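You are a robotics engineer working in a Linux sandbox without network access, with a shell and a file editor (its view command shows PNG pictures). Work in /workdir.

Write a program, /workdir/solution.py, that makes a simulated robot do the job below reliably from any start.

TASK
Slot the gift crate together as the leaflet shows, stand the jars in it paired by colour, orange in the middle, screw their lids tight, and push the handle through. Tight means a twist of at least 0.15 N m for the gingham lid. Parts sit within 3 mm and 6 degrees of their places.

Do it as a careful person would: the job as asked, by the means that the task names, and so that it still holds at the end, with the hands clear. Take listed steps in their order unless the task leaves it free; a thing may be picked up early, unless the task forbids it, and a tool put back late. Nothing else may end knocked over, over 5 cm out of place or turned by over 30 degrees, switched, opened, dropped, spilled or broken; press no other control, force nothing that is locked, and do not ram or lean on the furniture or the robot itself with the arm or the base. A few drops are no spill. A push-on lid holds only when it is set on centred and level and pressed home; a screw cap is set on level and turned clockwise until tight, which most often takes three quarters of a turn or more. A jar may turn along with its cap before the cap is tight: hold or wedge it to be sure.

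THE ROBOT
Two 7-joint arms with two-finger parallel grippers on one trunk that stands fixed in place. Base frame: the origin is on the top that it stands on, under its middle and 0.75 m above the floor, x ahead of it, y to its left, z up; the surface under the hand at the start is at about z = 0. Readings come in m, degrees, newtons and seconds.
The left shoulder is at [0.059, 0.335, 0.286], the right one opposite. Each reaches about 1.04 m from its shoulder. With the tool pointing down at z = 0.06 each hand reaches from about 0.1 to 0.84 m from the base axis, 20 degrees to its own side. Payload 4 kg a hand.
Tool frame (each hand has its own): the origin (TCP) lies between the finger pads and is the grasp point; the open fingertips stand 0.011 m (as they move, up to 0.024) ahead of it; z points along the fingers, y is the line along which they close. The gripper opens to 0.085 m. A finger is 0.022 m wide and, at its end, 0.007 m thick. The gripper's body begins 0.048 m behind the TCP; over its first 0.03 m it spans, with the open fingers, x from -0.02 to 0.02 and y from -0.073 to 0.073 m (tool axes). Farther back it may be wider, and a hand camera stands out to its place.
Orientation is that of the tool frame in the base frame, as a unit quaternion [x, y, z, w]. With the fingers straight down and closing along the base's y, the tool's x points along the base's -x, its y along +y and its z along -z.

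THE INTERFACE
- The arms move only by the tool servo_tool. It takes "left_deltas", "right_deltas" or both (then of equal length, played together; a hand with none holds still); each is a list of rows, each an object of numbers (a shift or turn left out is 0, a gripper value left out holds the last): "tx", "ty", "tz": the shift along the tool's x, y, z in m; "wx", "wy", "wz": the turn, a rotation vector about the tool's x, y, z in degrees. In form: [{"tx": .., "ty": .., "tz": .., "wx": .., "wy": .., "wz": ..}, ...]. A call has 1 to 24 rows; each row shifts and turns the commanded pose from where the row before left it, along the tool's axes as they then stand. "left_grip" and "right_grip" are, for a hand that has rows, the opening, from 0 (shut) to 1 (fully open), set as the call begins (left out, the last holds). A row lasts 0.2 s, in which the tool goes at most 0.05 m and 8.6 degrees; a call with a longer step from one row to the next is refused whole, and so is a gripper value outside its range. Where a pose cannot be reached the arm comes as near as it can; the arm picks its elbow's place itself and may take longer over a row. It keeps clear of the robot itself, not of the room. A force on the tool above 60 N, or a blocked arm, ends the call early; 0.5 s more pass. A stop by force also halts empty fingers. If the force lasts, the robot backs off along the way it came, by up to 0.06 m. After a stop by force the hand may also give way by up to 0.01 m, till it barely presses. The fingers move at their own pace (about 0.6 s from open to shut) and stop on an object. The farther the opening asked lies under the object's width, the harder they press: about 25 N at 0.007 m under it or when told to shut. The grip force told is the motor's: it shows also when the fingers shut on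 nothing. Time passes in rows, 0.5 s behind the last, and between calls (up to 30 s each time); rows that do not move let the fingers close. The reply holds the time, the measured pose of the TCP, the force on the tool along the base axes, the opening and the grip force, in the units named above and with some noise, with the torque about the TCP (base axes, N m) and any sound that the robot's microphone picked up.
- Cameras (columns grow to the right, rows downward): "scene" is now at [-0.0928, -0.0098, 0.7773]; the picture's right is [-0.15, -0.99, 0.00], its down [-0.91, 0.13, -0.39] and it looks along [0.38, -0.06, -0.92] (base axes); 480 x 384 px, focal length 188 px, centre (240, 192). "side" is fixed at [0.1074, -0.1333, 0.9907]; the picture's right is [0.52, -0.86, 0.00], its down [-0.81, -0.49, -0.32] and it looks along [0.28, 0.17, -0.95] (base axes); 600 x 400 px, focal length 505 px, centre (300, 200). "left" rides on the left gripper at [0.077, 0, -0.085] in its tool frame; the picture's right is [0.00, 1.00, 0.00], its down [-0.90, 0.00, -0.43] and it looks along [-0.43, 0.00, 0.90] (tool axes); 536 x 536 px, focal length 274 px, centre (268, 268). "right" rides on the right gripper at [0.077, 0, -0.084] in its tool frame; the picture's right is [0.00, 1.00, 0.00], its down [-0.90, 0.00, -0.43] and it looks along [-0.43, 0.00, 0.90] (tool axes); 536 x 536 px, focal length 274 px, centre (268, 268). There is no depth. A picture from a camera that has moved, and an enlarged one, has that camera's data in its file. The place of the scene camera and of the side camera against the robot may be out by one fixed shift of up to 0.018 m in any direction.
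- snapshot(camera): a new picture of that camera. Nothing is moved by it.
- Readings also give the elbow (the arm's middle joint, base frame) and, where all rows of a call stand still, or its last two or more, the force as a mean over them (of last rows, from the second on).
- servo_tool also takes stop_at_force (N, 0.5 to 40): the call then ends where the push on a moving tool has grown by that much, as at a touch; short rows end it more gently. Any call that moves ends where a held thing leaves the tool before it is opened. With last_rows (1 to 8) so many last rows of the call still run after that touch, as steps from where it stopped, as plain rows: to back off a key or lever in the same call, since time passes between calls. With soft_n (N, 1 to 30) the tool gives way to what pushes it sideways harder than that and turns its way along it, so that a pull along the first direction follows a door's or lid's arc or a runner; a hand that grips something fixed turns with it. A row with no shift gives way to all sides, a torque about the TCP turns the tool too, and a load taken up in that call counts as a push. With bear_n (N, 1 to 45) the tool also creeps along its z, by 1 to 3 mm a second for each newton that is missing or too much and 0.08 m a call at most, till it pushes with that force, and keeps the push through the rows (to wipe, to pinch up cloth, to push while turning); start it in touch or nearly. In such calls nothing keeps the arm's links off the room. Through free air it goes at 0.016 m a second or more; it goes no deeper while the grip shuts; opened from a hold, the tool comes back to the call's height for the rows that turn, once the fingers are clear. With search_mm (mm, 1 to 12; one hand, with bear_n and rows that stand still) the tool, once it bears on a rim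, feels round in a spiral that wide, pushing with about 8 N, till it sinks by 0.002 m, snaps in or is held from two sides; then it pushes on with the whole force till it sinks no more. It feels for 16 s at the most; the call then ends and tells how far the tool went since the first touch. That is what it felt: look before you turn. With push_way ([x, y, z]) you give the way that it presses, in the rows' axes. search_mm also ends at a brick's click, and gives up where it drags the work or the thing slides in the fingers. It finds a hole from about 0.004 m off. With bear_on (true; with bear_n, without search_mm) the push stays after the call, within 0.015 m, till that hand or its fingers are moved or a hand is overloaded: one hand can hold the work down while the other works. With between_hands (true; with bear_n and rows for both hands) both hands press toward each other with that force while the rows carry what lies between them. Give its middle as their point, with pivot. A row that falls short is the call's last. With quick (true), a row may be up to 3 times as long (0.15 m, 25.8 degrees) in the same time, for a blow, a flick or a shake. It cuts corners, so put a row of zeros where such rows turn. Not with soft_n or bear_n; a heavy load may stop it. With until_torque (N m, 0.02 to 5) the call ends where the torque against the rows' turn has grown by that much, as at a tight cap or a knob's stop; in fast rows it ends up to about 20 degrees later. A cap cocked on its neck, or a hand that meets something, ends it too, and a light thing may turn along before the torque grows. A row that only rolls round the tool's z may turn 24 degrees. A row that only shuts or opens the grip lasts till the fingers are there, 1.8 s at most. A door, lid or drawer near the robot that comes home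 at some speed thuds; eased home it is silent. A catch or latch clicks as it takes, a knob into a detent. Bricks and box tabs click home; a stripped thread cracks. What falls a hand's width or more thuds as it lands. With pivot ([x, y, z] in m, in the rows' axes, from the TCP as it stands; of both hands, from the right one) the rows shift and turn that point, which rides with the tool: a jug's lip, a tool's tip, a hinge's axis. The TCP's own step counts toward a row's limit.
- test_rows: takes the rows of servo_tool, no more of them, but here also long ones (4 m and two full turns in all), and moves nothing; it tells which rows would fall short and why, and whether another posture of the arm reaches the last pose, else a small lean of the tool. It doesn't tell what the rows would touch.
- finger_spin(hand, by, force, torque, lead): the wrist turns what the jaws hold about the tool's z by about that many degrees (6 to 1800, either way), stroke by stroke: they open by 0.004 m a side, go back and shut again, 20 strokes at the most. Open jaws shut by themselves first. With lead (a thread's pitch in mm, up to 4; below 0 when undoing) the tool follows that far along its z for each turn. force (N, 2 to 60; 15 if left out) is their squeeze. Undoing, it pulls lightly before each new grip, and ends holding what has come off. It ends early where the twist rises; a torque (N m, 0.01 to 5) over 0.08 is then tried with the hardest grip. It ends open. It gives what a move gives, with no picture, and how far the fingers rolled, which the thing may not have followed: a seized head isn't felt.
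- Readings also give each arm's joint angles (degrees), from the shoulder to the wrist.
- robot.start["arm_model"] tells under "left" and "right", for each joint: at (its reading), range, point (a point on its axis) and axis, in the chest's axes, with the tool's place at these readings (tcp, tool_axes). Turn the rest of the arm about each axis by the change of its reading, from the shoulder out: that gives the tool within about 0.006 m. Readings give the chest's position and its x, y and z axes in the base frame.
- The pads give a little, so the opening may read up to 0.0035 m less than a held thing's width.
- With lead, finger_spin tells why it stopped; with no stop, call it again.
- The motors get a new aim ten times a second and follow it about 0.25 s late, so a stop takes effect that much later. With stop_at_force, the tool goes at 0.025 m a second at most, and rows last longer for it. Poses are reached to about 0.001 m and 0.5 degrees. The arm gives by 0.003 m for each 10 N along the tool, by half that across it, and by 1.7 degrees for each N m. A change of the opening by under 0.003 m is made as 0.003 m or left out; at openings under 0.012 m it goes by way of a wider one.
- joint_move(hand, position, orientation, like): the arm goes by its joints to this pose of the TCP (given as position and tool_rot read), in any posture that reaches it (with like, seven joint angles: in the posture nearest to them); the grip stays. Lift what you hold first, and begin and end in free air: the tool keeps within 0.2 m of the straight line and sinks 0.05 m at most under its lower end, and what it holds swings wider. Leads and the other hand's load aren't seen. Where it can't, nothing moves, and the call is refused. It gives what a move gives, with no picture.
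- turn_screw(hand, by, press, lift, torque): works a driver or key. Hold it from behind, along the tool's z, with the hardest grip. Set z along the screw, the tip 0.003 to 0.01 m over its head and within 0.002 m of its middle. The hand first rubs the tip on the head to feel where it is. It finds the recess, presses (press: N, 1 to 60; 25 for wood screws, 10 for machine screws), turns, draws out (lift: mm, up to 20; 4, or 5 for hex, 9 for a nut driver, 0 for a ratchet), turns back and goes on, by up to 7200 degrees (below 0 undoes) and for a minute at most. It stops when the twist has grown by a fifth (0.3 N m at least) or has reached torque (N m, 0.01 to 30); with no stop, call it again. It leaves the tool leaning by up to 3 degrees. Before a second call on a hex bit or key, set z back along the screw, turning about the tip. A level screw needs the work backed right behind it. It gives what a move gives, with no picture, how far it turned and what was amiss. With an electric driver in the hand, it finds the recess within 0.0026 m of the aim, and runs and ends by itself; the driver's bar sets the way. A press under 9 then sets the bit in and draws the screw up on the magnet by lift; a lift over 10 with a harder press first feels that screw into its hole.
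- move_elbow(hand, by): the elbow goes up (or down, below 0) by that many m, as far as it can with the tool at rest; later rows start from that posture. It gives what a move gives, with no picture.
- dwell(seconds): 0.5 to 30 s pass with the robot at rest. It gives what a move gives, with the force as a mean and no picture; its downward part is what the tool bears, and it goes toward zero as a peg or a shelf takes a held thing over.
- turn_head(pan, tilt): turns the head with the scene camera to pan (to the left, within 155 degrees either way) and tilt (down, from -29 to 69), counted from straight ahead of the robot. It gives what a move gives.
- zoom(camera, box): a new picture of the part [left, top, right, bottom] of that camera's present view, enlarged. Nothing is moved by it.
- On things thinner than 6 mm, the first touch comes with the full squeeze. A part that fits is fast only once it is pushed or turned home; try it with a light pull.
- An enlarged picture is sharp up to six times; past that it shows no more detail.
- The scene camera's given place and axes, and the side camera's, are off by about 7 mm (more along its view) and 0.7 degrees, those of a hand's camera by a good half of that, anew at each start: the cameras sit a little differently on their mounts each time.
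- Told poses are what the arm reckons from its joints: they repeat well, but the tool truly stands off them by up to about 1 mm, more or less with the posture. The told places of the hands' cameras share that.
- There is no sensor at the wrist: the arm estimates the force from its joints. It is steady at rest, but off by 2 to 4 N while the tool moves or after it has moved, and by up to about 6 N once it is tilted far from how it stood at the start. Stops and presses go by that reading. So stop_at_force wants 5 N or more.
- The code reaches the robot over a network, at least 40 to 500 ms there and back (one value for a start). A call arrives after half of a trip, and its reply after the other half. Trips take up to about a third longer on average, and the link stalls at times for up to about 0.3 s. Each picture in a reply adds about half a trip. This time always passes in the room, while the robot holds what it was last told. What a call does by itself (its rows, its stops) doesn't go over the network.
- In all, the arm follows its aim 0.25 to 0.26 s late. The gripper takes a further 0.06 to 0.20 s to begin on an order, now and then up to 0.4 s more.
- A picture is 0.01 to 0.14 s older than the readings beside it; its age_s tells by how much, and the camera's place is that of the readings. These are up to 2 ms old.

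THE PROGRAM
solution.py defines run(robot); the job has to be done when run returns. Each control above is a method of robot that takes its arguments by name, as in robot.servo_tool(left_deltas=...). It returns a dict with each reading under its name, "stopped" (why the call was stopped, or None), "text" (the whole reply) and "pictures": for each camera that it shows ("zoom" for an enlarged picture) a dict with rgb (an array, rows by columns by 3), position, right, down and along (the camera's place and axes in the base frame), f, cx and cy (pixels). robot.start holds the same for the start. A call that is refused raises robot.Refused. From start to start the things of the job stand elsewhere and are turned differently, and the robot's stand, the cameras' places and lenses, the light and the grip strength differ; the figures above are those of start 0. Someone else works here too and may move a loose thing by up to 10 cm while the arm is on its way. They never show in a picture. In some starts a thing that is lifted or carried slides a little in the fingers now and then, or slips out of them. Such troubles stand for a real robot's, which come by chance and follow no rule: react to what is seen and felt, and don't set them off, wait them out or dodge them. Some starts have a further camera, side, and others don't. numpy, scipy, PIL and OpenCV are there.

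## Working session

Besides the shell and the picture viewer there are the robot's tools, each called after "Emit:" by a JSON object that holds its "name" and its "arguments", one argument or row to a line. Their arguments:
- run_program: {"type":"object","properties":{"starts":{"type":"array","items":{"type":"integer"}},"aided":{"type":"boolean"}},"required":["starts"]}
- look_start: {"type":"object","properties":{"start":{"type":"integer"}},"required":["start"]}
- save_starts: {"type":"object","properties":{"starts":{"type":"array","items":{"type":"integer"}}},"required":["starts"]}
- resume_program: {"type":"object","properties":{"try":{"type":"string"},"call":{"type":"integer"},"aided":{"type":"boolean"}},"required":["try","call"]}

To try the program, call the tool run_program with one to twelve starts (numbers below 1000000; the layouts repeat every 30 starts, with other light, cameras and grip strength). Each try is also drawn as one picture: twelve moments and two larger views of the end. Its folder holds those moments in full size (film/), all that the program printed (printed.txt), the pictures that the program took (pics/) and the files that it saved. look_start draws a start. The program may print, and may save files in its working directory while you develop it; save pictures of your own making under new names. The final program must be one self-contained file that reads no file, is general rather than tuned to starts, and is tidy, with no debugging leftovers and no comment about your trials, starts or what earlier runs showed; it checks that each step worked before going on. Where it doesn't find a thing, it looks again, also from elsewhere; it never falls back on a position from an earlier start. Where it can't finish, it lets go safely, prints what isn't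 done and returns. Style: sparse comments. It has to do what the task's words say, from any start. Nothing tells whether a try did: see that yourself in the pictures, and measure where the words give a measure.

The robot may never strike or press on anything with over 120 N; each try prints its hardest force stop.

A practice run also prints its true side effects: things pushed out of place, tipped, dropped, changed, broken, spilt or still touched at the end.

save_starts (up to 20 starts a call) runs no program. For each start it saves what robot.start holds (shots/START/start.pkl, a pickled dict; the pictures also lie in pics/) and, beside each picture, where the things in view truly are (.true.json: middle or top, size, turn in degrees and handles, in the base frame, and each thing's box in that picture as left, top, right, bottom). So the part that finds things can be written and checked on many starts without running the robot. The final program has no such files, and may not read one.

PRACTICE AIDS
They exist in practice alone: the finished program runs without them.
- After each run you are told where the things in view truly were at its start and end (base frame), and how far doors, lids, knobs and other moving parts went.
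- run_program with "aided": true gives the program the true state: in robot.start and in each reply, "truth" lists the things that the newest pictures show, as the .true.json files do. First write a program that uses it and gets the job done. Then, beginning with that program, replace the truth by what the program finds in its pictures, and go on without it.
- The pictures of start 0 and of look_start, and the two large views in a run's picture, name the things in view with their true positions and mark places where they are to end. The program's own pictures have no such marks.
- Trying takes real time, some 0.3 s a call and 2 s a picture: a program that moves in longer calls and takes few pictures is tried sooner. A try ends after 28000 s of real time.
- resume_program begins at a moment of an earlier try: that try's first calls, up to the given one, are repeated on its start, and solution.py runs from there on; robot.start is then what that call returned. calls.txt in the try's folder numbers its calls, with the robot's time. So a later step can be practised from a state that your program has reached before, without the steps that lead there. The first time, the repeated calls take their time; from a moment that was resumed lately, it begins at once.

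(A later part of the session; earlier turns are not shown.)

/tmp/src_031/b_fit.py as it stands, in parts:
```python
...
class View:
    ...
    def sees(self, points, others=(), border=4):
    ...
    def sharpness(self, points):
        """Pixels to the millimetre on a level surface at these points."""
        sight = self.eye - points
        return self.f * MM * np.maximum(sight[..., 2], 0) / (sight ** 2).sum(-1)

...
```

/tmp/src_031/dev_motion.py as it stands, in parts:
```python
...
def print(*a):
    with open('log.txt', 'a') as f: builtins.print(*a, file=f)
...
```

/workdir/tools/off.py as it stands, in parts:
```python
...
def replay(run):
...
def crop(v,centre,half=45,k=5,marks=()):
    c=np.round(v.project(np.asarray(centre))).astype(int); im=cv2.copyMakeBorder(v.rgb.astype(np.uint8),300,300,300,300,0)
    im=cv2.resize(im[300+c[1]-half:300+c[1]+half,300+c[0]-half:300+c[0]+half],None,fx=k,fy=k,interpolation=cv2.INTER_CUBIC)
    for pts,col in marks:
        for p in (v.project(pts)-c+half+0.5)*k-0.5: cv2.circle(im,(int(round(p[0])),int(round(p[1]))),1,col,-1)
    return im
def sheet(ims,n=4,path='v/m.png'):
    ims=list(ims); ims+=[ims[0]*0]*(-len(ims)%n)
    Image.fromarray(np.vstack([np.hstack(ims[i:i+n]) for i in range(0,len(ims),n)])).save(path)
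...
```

View /workdir/v/m.png

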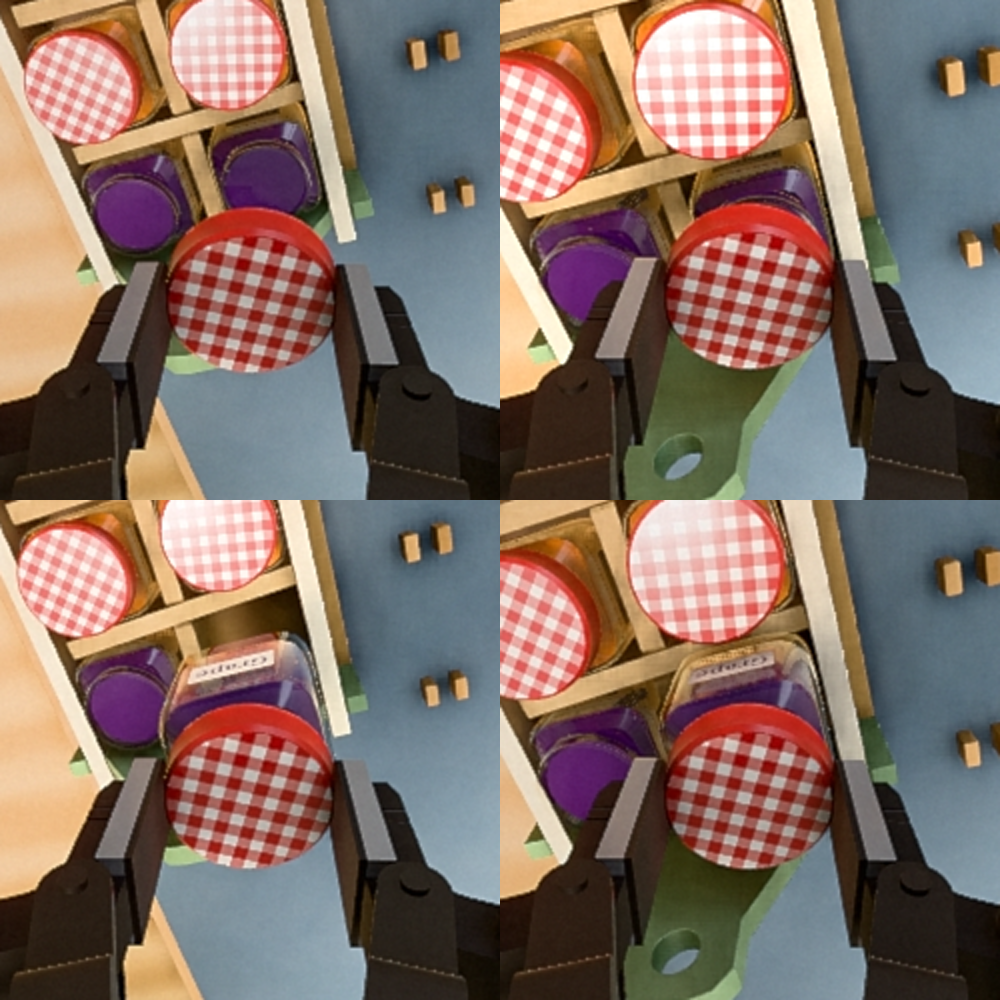

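```bash
cd /workdir && awk '/=== step 19/,0' runs/033_start21/log.txt | cut -c1-170 | head -64
```

```text
928 1472 === step 19 handle real 1442
928 1472 plan direct handle 48.1 left [ 0.5147  0.0905  0.0398 89.9903  0.3757 -0.0001] 0.026
932 1482 seen handle err [ 0.2 -0.4  0.4] true [0.515 0.    0.023] yaw -90.1/0.0 tilt 89.8/90
932 1482 plan direct handle 8.421 left [ 0.5153  0.0901  0.0394 89.9286  0.1813 -0.0002] 0.026
935 1485 seen handle err [ 0.2 -0.1  0.5] true [0.515 0.    0.023] yaw 90.0/0.0 tilt 90.2/90
935 1485 plan direct handle 8.994 left [ 0.5152  0.0905  0.0389 89.9914 -0.2421  0.    ] 0.026
939 1491 grip handle 0.0117 0.012
943 1496 held before handle err [-0.7 -0.4  1.1] true [0.353 0.213 0.17 ] yaw 44.7/176.0 tilt 90.1/90
943 1496 held 0.93 handle err [-0.4  1.   0.4] true [0.353 0.213 0.17 ] yaw 80.8/176.0 tilt 90.6/90
946 1502 crate 0.768 [340.8   2.8   0.6] y-3.54
948 1504 end 0.8598 [-0.1747 -0.1154  0.6675]
951 1511 end 0.833 [-0.39   -1.1302 -0.6096]
951 1511 tip 0.8548 [ 1.1359 -0.0129 -0.6376]
951 1511 handle handle err [ 1.3 -0.3  0.6] true [0.352 0.202 0.12 ] yaw -39.8/174.0 tilt 89.9/90
952 1513 miss [-0.9189  0.056   0.2444] -0.003892
953 1513 end 0.8247 [-0.1019 -1.1115 -0.802 ]
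955 1514 crate 0.7424 [339.8   1.2   0.7] y-3.43
955 1514 end 0.8534 [0.4012 0.2247 0.1631]
955 1514 entered False 0.001096 0.006724
955 1514 entered handle err [1.2 0.1 1.3] true [0.351 0.181 0.121] yaw 100.4/172.0 tilt 90.0/90
961 1525 end 0.8441 [0.8368 0.1162 0.2439]
964 1533 end 0.8635 [0.4156 1.427  0.0851]
964 1533 tip 0.7277 [-0.4532 -1.5556  1.7255]
964 1533 handle handle err [ 0.3 -1.7  0.8] true [0.341 0.029 0.121] yaw 87.0/168.0 tilt 90.8/90
965 1534 miss [ 2.4021 -0.1434 -0.5646] -0.004309
967 1535 end 0.8583 [0.4139 1.4908 0.1244]
970 1542 end 0.8597 [0.5505 0.0527 0.5598]
970 1542 tip 0.754 [-0.4194 -0.3771 -1.2044]
970 1542 handle handle err [-0.1 -1.9 -0.2] true [0.341 0.026 0.121] yaw -86.5/100.0 tilt 89.8/91
971 1544 miss [-0.3467  0.0212 -0.3102] -0.002614
972 1544 end 0.8498 [ 1.135   0.009  -0.0769]
974 1546 crate 0.6081 [340.8   0.8  -0.4] y-3.56
974 1546 end 0.4673 [0.6489 1.9635 0.5556]
974 1546 entered False 0.001485 0.006259
974 1546 entered handle err [-0.2 -1.6 -0. ] true [0.341 0.015 0.121] yaw -39.5/103.0 tilt 89.9/91
979 1556 crate 0.7087 [340.6   1.4   0.7] y-3.21
979 1556 handle in 0.40 handle err [ -0.9 -14.2  12.3] true [0.341 0.02  0.108] yaw -138.1/86.0 tilt 89.9/102
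979 1556 TROUBLE the handle is not seen in its holes
984 1562 crate 0.7867 [341.    2.3   0.7] y-3.33
986 1566 crate 0.716 [340.8   0.9   0.9] y-3.24
986 1566 handle in 0.40 handle err [ 0.4 -0.7 12.9] true [0.341 0.02  0.108] yaw -148.0/86.0 tilt 89.8/102
986 1566 TROUBLE the handle is not seen in its holes
991 1573 crate 0.7383 [341.5   2.2   0.9] y-3.44
993 1578 crate 0.715 [340.7   1.3   0.7] y-3.26
993 1578 handle in 0.46 handle err [  0.9 -14.7  13.1] true [0.341 0.02  0.108] yaw -104.7/86.0 tilt 89.6/102
993 1578 TROUBLE the handle is not seen in its holes
998 1586 crate 0.8124 [341.    1.5   0.3] y-3.30
1000 1590 crate 0.7326 [340.7   1.3   0.9] y-3.23
1000 1590 handle in 0.40 handle err [  0.1 -14.   13.2] true [0.341 0.02  0.108] yaw -152.9/86.0 tilt 89.9/102
1000 1590 TROUBLE the handle is not seen in its holes
1005 1600 crate 0.752 [340.7   1.9  -0. ] y-3.42
1007 1605 crate 0.7156 [340.5   1.2   0.8] y-3.20
1007 1605 handle in 0.41 handle err [  0.3 -14.6  12.7] true [0.341 0.02  0.108] yaw -116.7/86.0 tilt 89.7/102
1007 1605 TROUBLE the handle is not seen in its holes
1013 1615 crate 0.7267 [340.8   1.7   0.2] y-3.40
1016 1622 crate 0.7076 [340.7   1.1   0.6] y-3.26
1016 1622 handle in 0.44 handle err [  0.6 -13.9  13.4] true [0.341 0.02  0.108] yaw -120.9/86.0 tilt 89.7/102
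1016 1622 TROUBLE the handle is not seen in its holes
1022 1634 crate 0.7977 [341.1   2.2   0.5] y-3.37
1025 1642 crate 0.7149 [340.5   1.4   0.8] y-3.22
1025 1642 handle in 0.31 handle err [ -0.8 -14.3  12.8] true [0.341 0.02  0.108] yaw -163.5/86.0 tilt 89.9/102
1025 1642 TROUBLE the handle is not seen in its holes
1029 1649 === end real 1557 cpu 200 MB 222
```

```bash
cd /workdir && grep -B8 -A12 "held thing left" runs/033_start16/log.txt | grep -v stock | cut -c1-150 | head -40; grep "stock" runs/033_start16/log.txt | sed -n 2,3p | cut -c1-500; cat > tools/t3.py <<'EOF'
from off import *
ims=[]
for s,c,p in ((41,None,(0.427,0.014,0.039)),(1,None,(0.423,0.039,0.024))):
    vs=replay(f'runs/033_start{s}')
    c=[int(l.split()[0]) for l in open(f'runs/033_start{s}/log.txt') if 'held thing left' in l][0]
    after=[v for v in vs if v.call>c][:4]
    ims+=[crop(v,np.array(p),130,1) for v in after]
    print([ (x['name'],x['centre'],x['yaw'],x['tilt']) for x in after[-1].info['truth'] if np.linalg.norm(np.array(x['centre'])-p)<0.01])
sheet(ims,4)
EOF
python3 tools/t3.py
```

```text
433 815 placed 0.77 jar err [ 0.5 -0.6  0. ] true [ 0.312 -0.054  0.047] yaw -0.0/-90.0 tilt 0.0/0
433 815 === step 13 cherry lid real 733
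433 815 plan direct lid 38.2 right [   0.361    -0.3309    0.0375 -179.9621    0.        0.    ] 0.056
436 823 seen lid [ 361.5 -331.    14.5] y-0.07 tilt 0.0
436 823 plan direct lid 4.866 right [   0.3615   -0.331     0.0375 -180.0697    0.        0.    ] 0.056
439 828 seen lid [ 361.2 -330.9   14.5] y-0.02 tilt 0.0
439 828 plan direct lid 4.866 right [   0.3612   -0.3309    0.0375 -180.0179    0.        0.    ] 0.056
443 837 grip lid 0.0416 0.042
446 844   .. stopped in row 20 (right hand): the held thing left the tool; the commanded pose is now the measured  
446 844 TROUBLE the right arm was stopped: stopped in row 20 (right hand): the held thing left the tool; the commanded pose is now the measured one
451 850 crate 0.8483 [340.2  -0.3   0.8] y-0.12
458 866 plan direct lid 32.18 right [   0.2809   -0.3362    0.0374 -134.9952   -6.3645    6.3634] 0.056
462 877 seen lid [ 286.3 -330.6   14.5] y-0.05 tilt 0.0
462 877 plan direct lid 12.18 right [   0.2811   -0.3358    0.0374 -135.0515   -6.3582    6.3697] 0.056
465 883 seen lid [ 286.3 -330.9   14.5] y-0.08 tilt 0.0
465 883 plan direct lid 12.18 right [   0.2811   -0.3361    0.0374 -135.0788   -6.3552    6.3727] 0.056
468 890   .. stopped in row 13 (right hand): the force on the tool changed by as much as was asked; the commanded  
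469 892 TROUBLE the lid was not gripped
474 900 crate 0.8461 [339.9  -0.6   0.9] y-0.12
474 900 plan direct lid 44.84 right [   0.3615   -0.2503    0.0375 -135.0408   -0.        0.    ] 0.056
477 908 seen lid [ 361.1 -250.6   14.5] y-0.06 tilt 0.0
458 866 stock ((handle None [ 0.515 -0.     0.024] 0.93) (lid None [ 0.286 -0.331  0.015] 0.9) (lid None [ 0.362 -0.251  0.015] 0.75) (lid None [ 0.376 -0.175  0.014] 0.95) (lid None [ 0.162 -0.117  0.006] 0.87) (lid None [ 0.242 -0.258  0.012] 0.87))
879 1593 stock ((handle None [ 0.515 -0.     0.024] 0.93))
[('crate end', [0.427, 0.014, 0.039], -134.0, 83)]
[('short divider', [0.423, 0.039, 0.024], -85.0, 19)]
```

View /workdir/v/m.png

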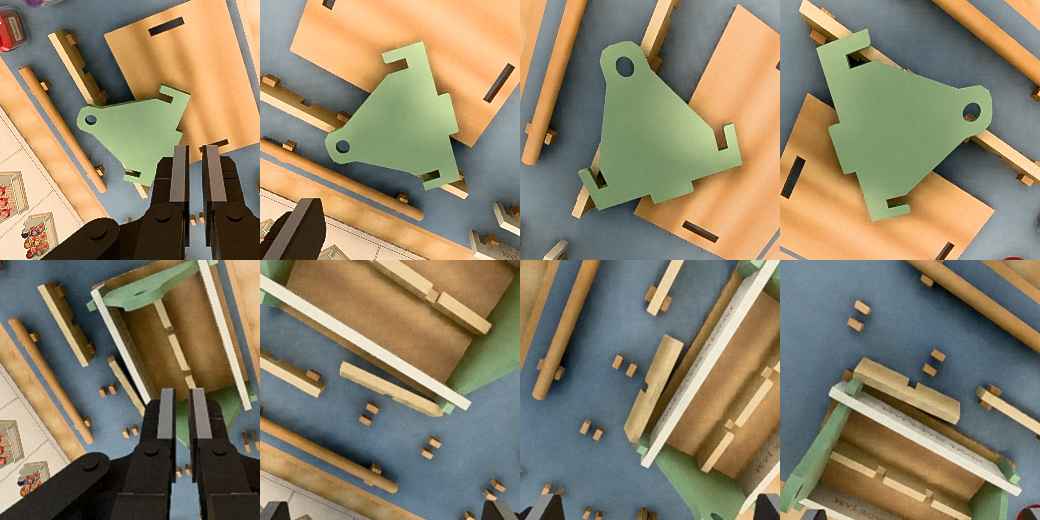

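View /workdir/runs/033_start16/film.png

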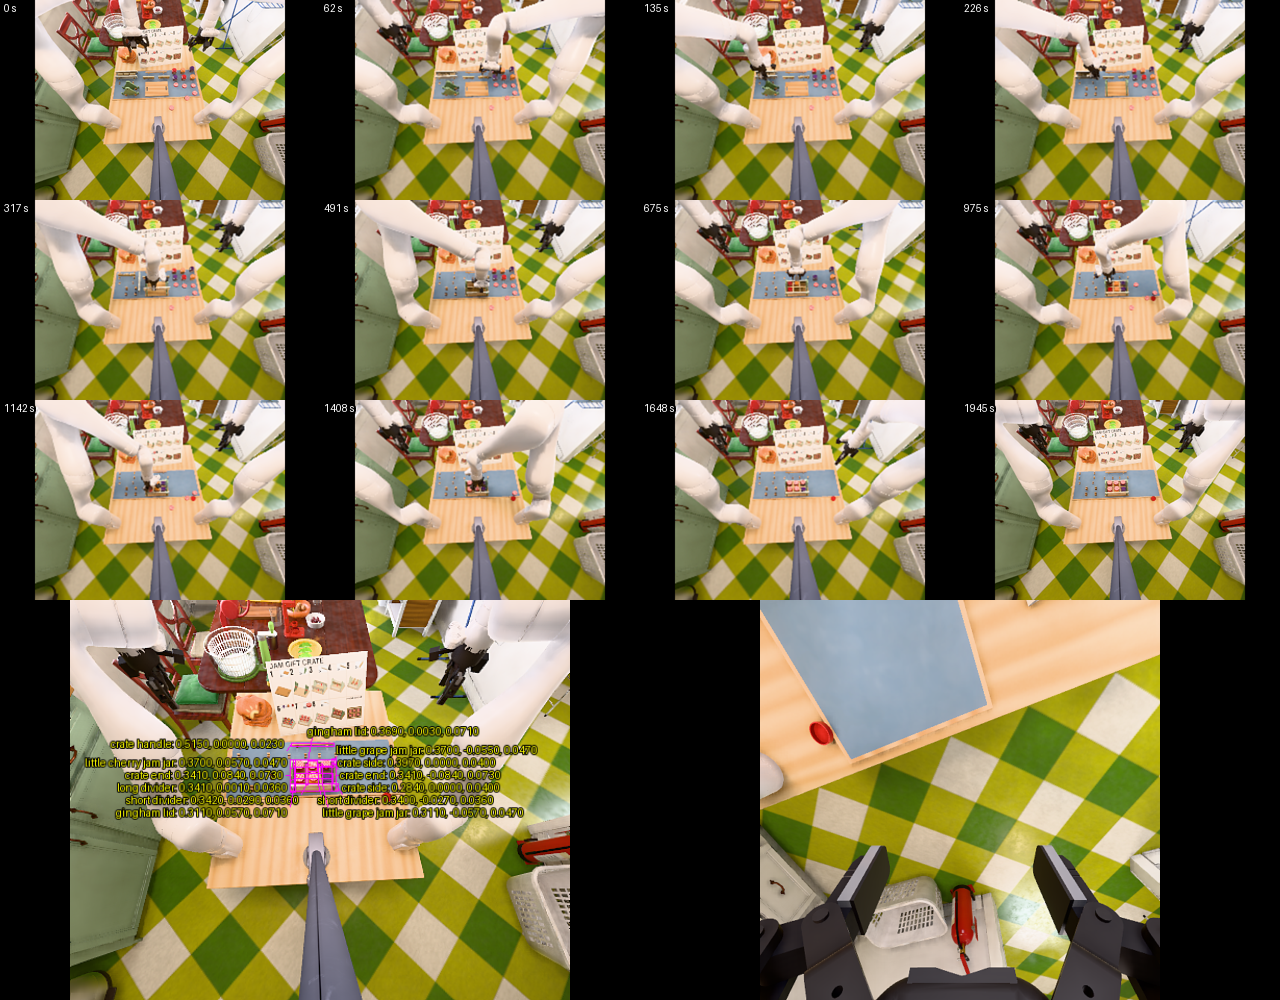

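```bash
cd /workdir && ls -d runs/0{1[5-9],2,3}*_start* | tr '\n' ' ' | sed 's/runs\///g'; echo; for f in runs/0{1[5-9],2,3}*_start*/log.txt; do awk -v f=$f '/=== step/{step=$5" "$6" "$7} / grip /{g=$2} /TROUBLE.*(held thing left|slipped out)/{print f, "step", step, "t+" $2-g, $11,$12,$13; n=1; next} n&&/seen/{print "     ", substr($0,1,130); n=0}' $f; done
```

```text
015_start4 016_start4 017_start4 018_start4 019_start4 020_start4 021_start4 022_start4 023_start4 024_start4 025_start4 026_start4 027_start0 027_start1 027_start13 027_start14 027_start7 028_start0 028_start1 028_start13 028_start14 028_start7 029_start1 030_start0 030_start10 030_start11 030_start13 030_start2 030_start3 030_start5 030_start6 030_start8 030_start9 031_start0 031_start11 031_start13 031_start2 031_start3 031_start5 031_start6 031_start8 031_start9 032_start2 033_start1 033_start12 033_start15 033_start16 033_start17 033_start18 033_start20 033_start21 033_start4 033_start41 
runs/016_start4/log.txt step 7 cherry jar t+256   
      383 723 seen jar err [-1.9  0.5  9.6] true [ 0.437 -0.25   0.035] yaw 0.1/-90.0 tilt 2.6/0
runs/027_start1/log.txt step 6 short divider t+19   
      657 1395 seen short divider [670.1 248.3  15.5] y112.64 tilt 7.6
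runs/028_start1/log.txt step 1 end real t+1 row 3 (left
      101 212 seen end err [-0.1  0.1 -0. ] true [0.292 0.221 0.072] yaw 89.8/-90.0 tilt 0.0/0
runs/028_start1/log.txt step 13 cherry lid t+3 row 4 (right
      403 706 seen lid [ 362.3 -330.3   14.5] y-0.16 tilt 0.0
runs/028_start1/log.txt step 15 apricot lid t+160 row 4 (right
runs/028_start1/log.txt step 15 apricot lid t+183 row 3 (right
runs/028_start1/log.txt step 15 apricot lid t+211 row 4 (right
runs/028_start13/log.txt step 1 end real t+350 row 3 (left
runs/028_start7/log.txt step 11 grape jar t+1 row 3 (right
      340 534 seen jar err [-1.1 -0.8 -2.9] true [ 0.577 -0.329  0.03 ] yaw 14.8/-165.0 tilt 13.8/14
runs/031_start3/log.txt step 4 long divider t+1 row 3 (left
      204 359 seen long divider err [-0.3  0.3 -0. ] true [0.408 0.268 0.024] yaw 89.8/-90.0 tilt 0.0/0
runs/031_start5/log.txt step 2 side real t+2   
      149 264 seen side err [ 1.  -0.2 -0. ] true [0.463 0.27  0.028] yaw 90.0/-90.0 tilt 0.0/0
runs/033_start1/log.txt step 5 short divider t+5 row 8 (left
      226 441 seen short divider err [1.8 0.1 0. ] true [ 0.455 -0.07   0.024] yaw 90.0/-90.0 tilt 0.0/0
runs/033_start16/log.txt step 13 cherry lid t+7 row 20 (right
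      462 877 seen lid [ 286.3 -330.6   14.5] y-0.05 tilt 0.0
runs/033_start41/log.txt step 0 end real t+4 row 9 (left
      78 162 seen end err [-0.5 -0.  -0. ] true [0.292 0.22  0.072] yaw 90.0/-90.0 tilt 0.0/0
```

```bash
cd /workdir && python3 -c "import cv2; print(cv2.__version__, cv2.createLineSegmentDetector())" && cat > tools/t3.py <<'EOF'
from off import *
vs=replay('runs/033_start16')
p=np.array([0.238,-0.335,0.012])
after=[v for v in vs if v.call>446 and v.sees(p[None])[0]]
after.sort(key=lambda v:-v.sharpness(p))
print([(v.call,round(float(v.sharpness(p)),2)) for v in after[:12]])
sheet([crop(v,p,50,3) for v in after[:12]],4)
EOF
python3 tools/t3.py
```

```text
4.12.0 < cv2.LineSegmentDetector 0x7fd5d0c58c10>
[(782, 1.42), (779, 1.38), (462, 1.37), (718, 1.1), (465, 1.0), (721, 0.98), (477, 0.95), (724, 0.74), (965, 0.67), (909, 0.63), (1025, 0.63), (935, 0.62)]
```

View /workdir/v/m.png

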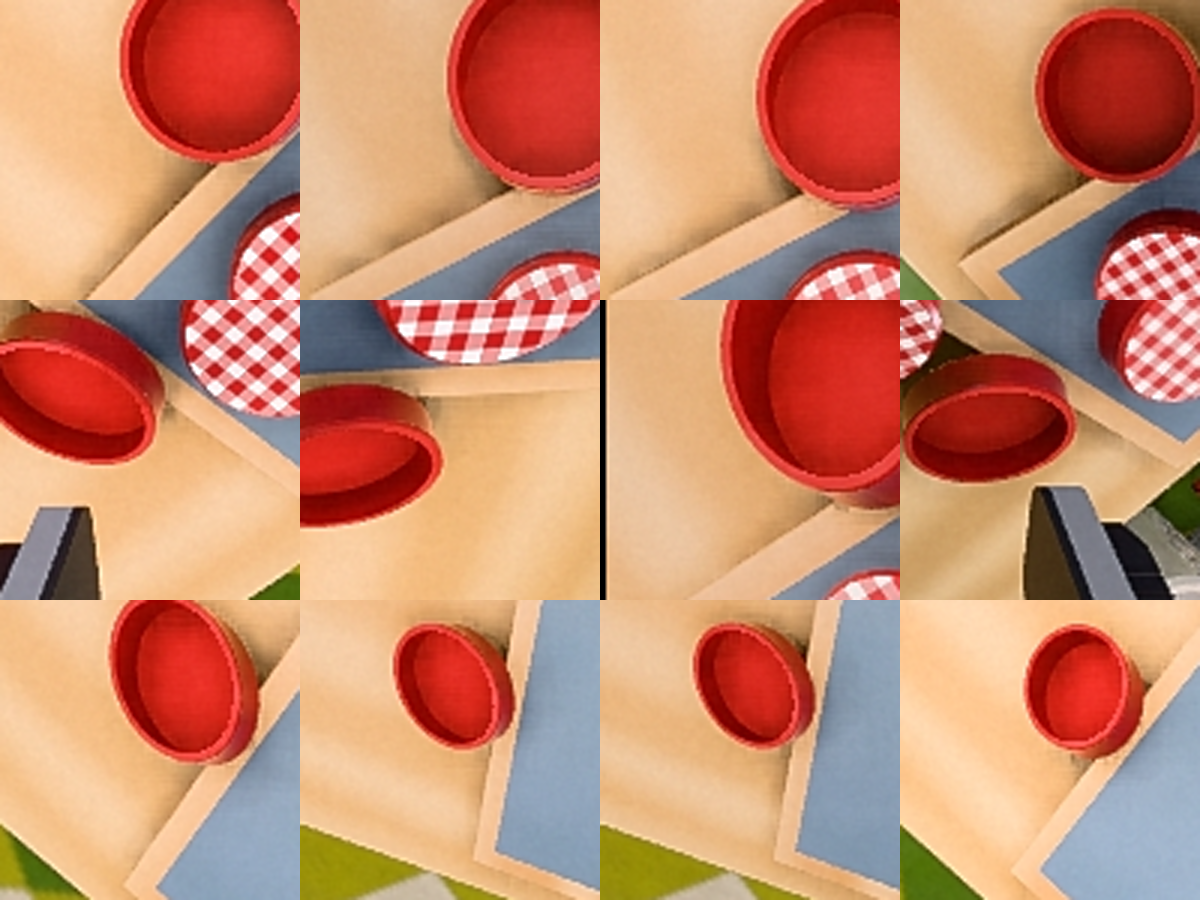

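```bash
cd /workdir && wc -l src/*.py tools/*.py && cat src/a_geom.py
```

```text
   386 src/a_geom.py
   199 src/b_fit.py
    51 src/base0.py
   431 src/c_find.py
   181 src/d_arm.py
    81 src/dev_motion.py
   165 src/e_plan.py
   816 src/f_job.py
    18 src/run_hand.py
    26 src/run_survey.py
    71 src/z_debug.py
    10 tools/build.py
    33 tools/calib.py
    26 tools/calib2.py
    28 tools/colstat.py
    23 tools/cover.py
    32 tools/det.py
    48 tools/dev.py
    50 tools/dims.py
    13 tools/e1.py
     3 tools/ed.py
    13 tools/fk.py
    17 tools/lidv.py
    17 tools/mem.py
    15 tools/mont.py
    58 tools/off.py
    11 tools/slides.py
    17 tools/stock.py
    22 tools/t1.py
     9 tools/t2.py
     7 tools/t3.py
    22 tools/util.py
  2899 total
from contextlib import suppress
from functools import cached_property, lru_cache
from itertools import product

import cv2
import numpy as np
from scipy.optimize import least_squares
from scipy.spatial import ConvexHull
from scipy.spatial.transform import Rotation

MM = 1e-3
DOWN = np.diag([-1.0, 1.0, -1.0])
UP = np.array([0.0, 0.0, 1.0])
MAT = 9 * MM
LEAD, THREAD, TIGHT = 4.5 * MM, 180, 0.15
LID_WIDTH, LID_RELEASE = 42 * MM, 48 * MM
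SURE = 0.55


class Trouble(Exception):
    pass


# ---------------------------------------------------------------- geometry

def rot(axis, degrees):
    R, angle, k = np.eye(3), np.radians(degrees), 'xyz'.index(axis)
    R[k - 2, k - 2] = R[k - 1, k - 1] = np.cos(angle)
    R[k - 1, k - 2], R[k - 2, k - 1] = np.sin(angle), -np.sin(angle)
    return R


def spin(vector):
    return Rotation.from_rotvec(vector).as_matrix()


def spin_of(R):
    return Rotation.from_matrix(R).as_rotvec()


def pose(p=(0, 0, 0), R=np.eye(3)):
    T = np.eye(4)
    T[:3, :3], T[:3, 3] = R, p
    return T


def inverse(T):
    return pose(-T[:3, :3].T @ T[:3, 3], T[:3, :3].T)


def apply(T, points):
    return np.asarray(points, float) @ T[:3, :3].T + T[:3, 3]


def unit(v):
    return v / np.maximum(np.linalg.norm(v, axis=-1, keepdims=True), 1e-12)


def wrap(angle, period=360.0):
    return (angle + period / 2) % period - period / 2


def heading(v):
    return np.degrees(np.arctan2(v[1], v[0]))


def angle_between(a, b):
    return np.degrees(np.arccos(np.clip(unit(a) @ unit(b), -1, 1)))


def swing(a, b):
    """The shortest turn from one direction to another."""
    return spin(unit(np.cross(a, b)) * np.radians(angle_between(a, b)))


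def facing(yaw, lean_x=0.0, lean_y=0.0):
    return spin(np.radians([lean_x, lean_y, 0])) @ rot('z', yaw) @ DOWN


def frame_of(stance):
    return pose(stance[:3], facing(*stance[3:]))


def angles_of(R, near):
    lean = unit(np.cross(R[:, 2], UP)) * angle_between(R[:, 2], -UP)
    return np.r_[near + wrap(heading(spin(-np.radians(lean)) @ -R[:, 0]) - near), lean[:2]]


def apart(A, B):
    """The distance and the angle between two poses."""
    cosine = (np.trace(A[:3, :3].T @ B[:3, :3]) - 1) / 2
    return np.linalg.norm(A[:3, 3] - B[:3, 3]), np.degrees(np.arccos(np.clip(cosine, -1, 1)))


def close_to(A, B, distance, degrees):
    return all(np.less(apart(A, B), (distance, degrees)))


def shifted(T, shift, R=np.eye(3)):
    """A pose moved along the base's axes and turned about its own origin."""
    return pose(T[:3, 3] + shift, R @ T[:3, :3])


def x_up(T):
    """The pose turned about its z so that its x points as far up as it can."""
    return T @ pose(R=rot('z', heading(T[2, :2])))


class Solid:
    """A union of convex pieces, each given by its corners."""

    def __init__(self, pieces):
        self.pieces = [np.asarray(piece, float) for piece in pieces]
        self.planes = [np.unique(ConvexHull(piece).equations.round(7), axis=0) for piece in self.pieces]
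        self.corners = np.vstack(self.pieces)
        self.reach = np.linalg.norm(self.corners, axis=1).max()

    @cached_property
    def skin(self):
        """Points along the edges of the pieces."""
        points = []
        for piece in self.pieces:
            for a, b in {(min(i, j), max(i, j)) for face in ConvexHull(piece).simplices for i, j in zip(face, np.roll(face, 1))}:
                points.append(np.linspace(piece[a], piece[b], min(int(np.linalg.norm(piece[a] - piece[b]) / 0.005), 30) + 2))
        points = np.vstack(points)
        return points[np.unique(np.round(points / 0.002), axis=0, return_index=True)[1]]

    def distance(self, points):
        return np.min([(points @ eq[:, :3].T + eq[:, 3]).max(1) for eq in self.planes], axis=0)

    def hides(self, points, eye, grow):
        hidden = np.zeros(len(points), bool)
        for eq in self.planes:
            at_point = points @ eq[:, :3].T + eq[:, 3] - grow
            slope = eq[:, :3] @ eye + eq[:, 3] - grow - at_point
            cross = -at_point / np.where(np.abs(slope) < 1e-12, 1e-12, slope)
            enter = np.where(slope <= -1e-12, cross, 0).max(1)
            leave = np.where(slope > -1e-12, cross, 1).min(1)
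            hidden |= np.maximum(enter, 0) < np.minimum(leave, 1)
        return hidden


def gap(a, A, b, B, within):
    """The distance between two posed solids, as far as it is less than within."""
    pairs = [(a, b, inverse(B) @ A), (b, a, inverse(A) @ B)]
    for one, other, T in pairs:
        corners = apply(T, one.corners)
        if (corners.min(0) > other.corners.max(0) + within).any() or (corners.max(0) < other.corners.min(0) - within).any():
            return within
    least = within
    for one, other, T in pairs:
        points = apply(T, one.skin)
        points = points[((points > other.corners.min(0) - within) & (points < other.corners.max(0) + within)).all(1)]
        least = other.distance(points).min(initial=least)
    return least


def extrude(polygon, thickness):
    return np.array([(x, y, z) for y in (-thickness / 2, thickness / 2) for x, z in polygon], float)


def box(x, y, z):
    return np.array([(a, b, c) for a in x for b in y for c in z], float)


def panel(x0, x1, z0, z1, top=0.0, bottom=0.0):
    lower = [(x0, z0 + bottom), (x0 + bottom, z0), (x1 - bottom, z0), (x1, z0 + bottom)]
    upper = [(x1, z1 - top), (x1 - top, z1), (x0 + top, z1), (x0, z1 - top)]
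    return (lower if bottom else lower[1:3]) + (upper if top else upper[1:3])


def both_sides(polygon):
    return [polygon, [(-x, z) for x, z in reversed(polygon)]]


def ring(radius, z, count=32):
    a = np.arange(count) * 2 * np.pi / count
    return np.c_[radius * np.cos(a), radius * np.sin(a), np.full(count, z)]


def rounded_square(half, corner, z, count=32):
    circle = ring(1.15 * half, 0, count)
    core = np.clip(circle, corner - half, half - corner)
    return core + corner * unit(circle - core) + [0, 0, z]


class Plate(Solid):
    """A flat part: x along it, y through it, z up, origin in its middle. Outlines are in mm, anticlockwise."""

    def __init__(self, name, polygons, thickness=8.0, hole=None):
        every = np.vstack(polygons)
        centre = (every.min(0) + every.max(0)) / 2
        polygons = [(np.array(p, float) - centre) * MM for p in polygons]
        self.name, self.thickness, self.tint = name, thickness * MM, shade
        self.length, self.height = np.ptp(every, axis=0) * MM
        self.turns = [np.eye(3), rot('z', 180)]
        super().__init__([extrude(p, self.thickness) for p in polygons])
        rows = []
        across = np.array([0.0, 1.0, 0.0])
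        for polygon in polygons:
            a = np.insert(polygon, 1, 0, axis=1)
            b = np.roll(a, -1, axis=0)
            span = np.linalg.norm(b - a, axis=1)
            way = unit(b - a)
            out = np.cross(across, way)
            for k in range(len(a)):
                line = a[k] + np.outer(np.arange(0.25 * MM, span[k], 0.5 * MM), way[k])
                free = np.r_[0, self.distance(line + 0.3 * MM * out[k]) > 0, 0]
                for i, j in np.flatnonzero(np.diff(free)).reshape(-1, 2):
                    size = (j - i) * 0.5 * MM
                    count = int(np.ceil(size / (9 * MM)))
                    for n in range(count * (size > 3 * MM)):
                        middle = a[k] + way[k] * (i * 0.5 * MM + size * (n + 0.5) / count)
                        for s in (-1, 1):
                            rows.append([*(middle + across * s * self.thickness / 2), *(way[k] * size / count * 0.35),
                                         *(across * s), *out[k], 20 * MM, self.thickness])
                beside = [a[k] + 0.5 * MM * way[k] + 0.3 * MM * out[k], a[k] - 0.5 * MM * way[k - 1] + 0.3 * MM * out[k - 1]]
                if (self.distance(np.array(beside)) > 0).all():
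                    rows.append([*a[k], *(across * self.thickness * 0.3), *out[k - 1], *out[k], span[k - 1], span[k]])
        if hole:
            self.hole = np.array([0, 0, (hole[0] - centre[1]) * MM])
            for out in ring(1, 0, 12)[:, [0, 2, 1]]:
                for s in (-1, 1):
                    rows.append([*(self.hole + out * hole[1] * MM + across * s * self.thickness / 2),
                                 *(np.cross(across, out) * MM), *(across * s), *(across * s), 20 * MM, -20 * MM])
        rows = np.array(rows)
        self.middles, self.halves = rows[:, :3], rows[:, 3:6]
        self.normals, self.widths = rows[:, 6:12].reshape(-1, 2, 3), rows[:, 12:]
        lengthwise = np.abs(unit(self.halves)[:, 0]) > 0.9
        self.groups = np.where(lengthwise, self.middles[:, 2] > 0, 3 + np.round(self.middles[:, 0] / self.length * 2 * 0.7))

    def edges(self, view, T):
        """Visible edge stubs: middles, half lengths, the sign of the tint's step (0 for any) and groups."""
        eye = apply(inverse(T), view.eye)
        sight = eye - self.middles
        cosine = np.einsum('nkj,nj->nk', self.normals, unit(sight))
        pixels = self.widths * cosine * view.f / np.linalg.norm(sight, axis=1)[:, None]
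        outline = (pixels.max(1) > 0) & (pixels.min(1) <= 0) & (cosine.max(1) > 0)
        crease = (pixels.min(1) > 2.5) & (np.einsum('nj,nj->n', *self.normals.transpose(1, 0, 2)) < 0.9)
        keep = np.flatnonzero(outline | crease)
        keep = keep[~self.hides(self.middles[keep], eye, -0.05 * MM)]
        return apply(T, self.middles[keep]), self.halves[keep] @ T[:3, :3].T, np.zeros(len(keep)), self.groups[keep]


class Round(Solid):
    """A turned part about z, origin in its middle, seen by its silhouette and by loops on top. Sizes in mm."""

    def __init__(self, name, pieces, tint, silhouette=None, loops=(), screen=None, folds=1, marks=np.zeros((0, 8))):
        super().__init__([piece * MM for piece in pieces])
        self.name, self.tint, self.silhouette, self.marks = name, tint, silhouette, marks
        self.loops = [(points * MM, sign) for points, sign in loops]
        self.screen = None if screen is None else Solid([screen * MM])
        self.height = np.ptp(self.corners[:, 2])
        self.turns = [rot('z', 360 * k / folds) for k in range(folds)]

    def edges(self, view, T):
        eye = apply(inverse(T), view.eye)
        rows = [self.marks]
        for number, (points, sign) in enumerate(self.loops):
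            sight = unit(eye - points)
            keep = sight[:, 2] > 0.3
            if self.screen:
                keep &= ~self.screen.hides(points, eye, 0)
            if self.silhouette is not None:
                keep &= (sight * unit(points * [1, 1, 0])).sum(1) > 0.2
            halves = (np.roll(points, -1, axis=0) - np.roll(points, 1, axis=0)) * 0.17
            rows.append(np.c_[points, halves, np.full(len(points), sign), np.full(len(points), number)][keep])
        if self.silhouette is not None:
            pixels = view.project(apply(T, self.corners))
            order = cv2.convexHull(pixels.astype(np.float32), clockwise=True, returnPoints=False)[:, 0]
            for a, b in zip(self.corners[order], self.corners[np.roll(order, -1)]):
                count = int(np.ceil(np.linalg.norm(b - a) / (9 * MM)))
                middles = a + np.outer((np.arange(count) + 0.5) / count, b - a)
                group = 4 + (np.sign(a[2]) if count == 1 and self.height > 0.1 else 0)
                rows.append(np.c_[middles, np.tile([*((b - a) / count * 0.35), self.silhouette, group], (count, 1))])
        rows = np.vstack(rows)
        return apply(T, rows[:, :3]), rows[:, 3:6] @ T[:3, :3].T, rows[:, 6], rows[:, 7]


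def checks(size, radius, z):
    """Edge stubs of a gingham pattern with a corner in the middle, in the form that Round keeps them."""
    cells = [(k, (j + 0.5) * size) for k in range(-6, 7) for j in range(-6, 6) if (j + k) % 2 and np.hypot(k, j + 0.5) * size < radius]
    rows = np.array([row for k, v in cells for row in ((k * size, v, z, 0, 0.3 * size, 0, (-1) ** k, 2),
                                                       (v, k * size, z, -0.3 * size, 0, 0, (-1) ** k, 3))])
    return rows * ([MM] * 6 + [1, 1])


def shade(rgb):
    lab = cv2.cvtColor(cv2.GaussianBlur(rgb, (0, 0), 0.6) / 255, cv2.COLOR_RGB2Lab)
    return lab * np.float32([1.0, 1.3, 1.3])


def redness(rgb):
    r, g, b = cv2.split(cv2.GaussianBlur(rgb, (0, 0), 0.6))
    return 0.15 * np.maximum((r - g) - 1.2 * np.abs(g - b), -20)


def rosiness(rgb):
    """Red against white, with faint detail lifted, as under a glare."""
    r, g, _ = cv2.split(cv2.GaussianBlur(rgb, (0, 0), 0.6))
    rosy = 45 * (r - g) / (r + g + 20)
    detail = rosy - cv2.GaussianBlur(rosy, (0, 0), 3)
    return rosy + detail * np.clip(4 / (cv2.GaussianBlur(np.abs(detail), (0, 0), 2) + 0.01) - 1, 0, 8)


def reddish(rgb):
    return cv2.morphologyEx(np.clip(redness(rgb), 0, 1), cv2.MORPH_CLOSE, np.ones((5, 5)))


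def hue_mask(low, high, saturation, value=(0.1, 2.0)):
    def mask(rgb):
        h, s, v = cv2.split(cv2.cvtColor(cv2.GaussianBlur(rgb, (0, 0), 0.8) / 255, cv2.COLOR_RGB2HSV))
        return ((h - low) % 360 <= high - low) & (s >= saturation[0]) & (s < saturation[1]) & (v > value[0]) & (v < value[1])
    return mask


GREEN, BLUE, FELT = hue_mask(65, 165, (0.1, 0.55)), hue_mask(175, 240, (0.1, 0.7)), hue_mask(175, 240, (0.2, 0.7))
WHITE, VIVID = hue_mask(0, 360, (0, 0.17), (0.45, 2.0)), hue_mask(0, 360, (0.6, 2))
JAMS = {'cherry': hue_mask(-20, 12, (0.5, 2)), 'apricot': hue_mask(14, 45, (0.35, 2)), 'grape': hue_mask(245, 320, (0.3, 2))}

END = Plate('end', [panel(-20, 20, 0, 11, bottom=1.5), panel(-70, 70, 11, 30),
                    *both_sides(panel(60.5, 70, 30, 49, top=1.5)),
                    [(-51.5, 30), (51.5, 30), (51.5, 49), (17.3, 104), (-17.3, 104), (-51.5, 49)],
                    [(-17.3, 104), (17.3, 104), (16, 118.7), (11, 124.2), (4, 126), (-4, 126), (-11, 124.2), (-16, 118.7)]],
            hole=(111, 6.5))
SIDE = Plate('side', [panel(-98, 98, 19, 38), panel(-79.5, 79.5, 0, 19, bottom=1.5),
                      *both_sides(panel(88.5, 98, 0, 19, bottom=1.5))])
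LONG = Plate('long divider', [panel(-79, 79, 0, 15), panel(-23.5, 23.5, 15, 30, top=1.5),
                              *both_sides(panel(32.5, 79, 15, 30, top=1.5))])
SHORT = Plate('short divider', [panel(-51, 51, 15, 30), *both_sides(panel(4.5, 51, 0, 15, bottom=1.5))])
BASE = Plate('base', [panel(-79.5, 79.5, -70, 70), *both_sides(panel(88.5, 100, -70, 70)),
                      *both_sides(panel(79.5, 88.5, 20.5, 70)), *both_sides(panel(79.5, 88.5, -70, -20.5))], 12.0)

JAR = Round('jar', [np.vstack([rounded_square(22, 7.5, z, 16) for z in (-26, 11)] + [ring(18, 16, 16)]),
                    np.vstack([ring(18, 16, 16), ring(18, 26, 16)])], shade,
            loops=[(ring(16.4, 21.4, 24), 0), (rounded_square(20.5, 7, 10, 32), 0)],
            screen=np.vstack([ring(18.5, 14, 16), ring(18.5, 20, 16)]), folds=4)
LID = Round('lid', [np.vstack([ring(21.3, -5.5, 24), ring(21.3, 3.7, 24), ring(20, 5.5, 24)])], redness,
            silhouette=1, loops=[(ring(19.5, 5.5, 24), -1)], folds=24)
GINGHAM = Round('lid', [LID.corners / MM], rosiness, silhouette=1, marks=checks(3.25, 18, 5.5))
HANDLE = Round('handle', [np.vstack([ring(r, z * s, 16) for r, z in ((6, 98.5), (5, 99.5)) for s in (-1, 1)])], shade, silhouette=0)


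# ---------------------------------------------------------------- gripper

def linkage(opening):
    """The finger's joint (y, z in mm, tool frame) for an opening in m."""
    y = opening / 2 / MM + 7.6
    return y, -77.0 + np.sqrt(57.15 ** 2 - (y - 12.7) ** 2)


def tip_reach(opening):
    return (linkage(opening)[1] + 44.6) * MM


def bar(a, b, radius, half_width):
    disc = ring(radius, 0, 8)[:, :2]
    return np.array([(x, y, z) for x in (-half_width, half_width) for y, z in np.vstack([disc + a, disc + b])])


@lru_cache(None)
def gripper_at(millimetres, whole):
    inner = millimetres / 2
    y, z = linkage(millimetres * MM)
    tip = z + 44.6
    swing = np.arcsin((y - 12.7) / 57.15)
    knuckle = np.array([30.6, -82.5]) + 31.7 * np.array([np.sin(swing + 0.97), np.cos(swing + 0.97)])
    outer = np.array([y + 17.7, z - 6.2])
    finger = [box((-11, 11), (inner, inner + 6.5), (tip - 37.5, tip)),
              box((-7.5, 7.5), (inner + 6.5, inner + 12.8), (z, tip - 6.3)),
              bar((y, z), outer, 6.2, 13.5), bar(outer, knuckle, 6.2, 13.5), bar(knuckle, (30.6, -82.5), 7, 6),
              bar((y, z), (12.7, -77), 6.2, 13.5), bar((0.7 * y + 3.8, 0.7 * z - 23), (12.7, -77), 6.2, 19.5)]
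    palm = np.vstack([box((-15, 15), (-21, 21), (-47, -48)), box((-15, 15), (-42, 42), (-78, -100))])
    behind = [np.vstack([ring(39, -95, 12), ring(39, -150, 12)]), np.vstack([ring(52, -150, 12), ring(52, -340, 12)]),
              box((-56, -29), (-13, 13), (-135, -79)), box((60, 96), (-15, 15), (-116, -79)),
              box((35, 70), (-8, 8), (-122, -98)), box((0, 75), (-48, 48), (-182, -150))]
    return Solid([p * MM for p in finger + [p * [1, -1, 1] for p in finger] + [palm] + behind * whole])


def fingers(opening):
    """The part of a hand that its own camera sees."""
    return gripper_at(round(opening / MM), False)


def hand(opening):
    return gripper_at(round(opening / MM), True)
```

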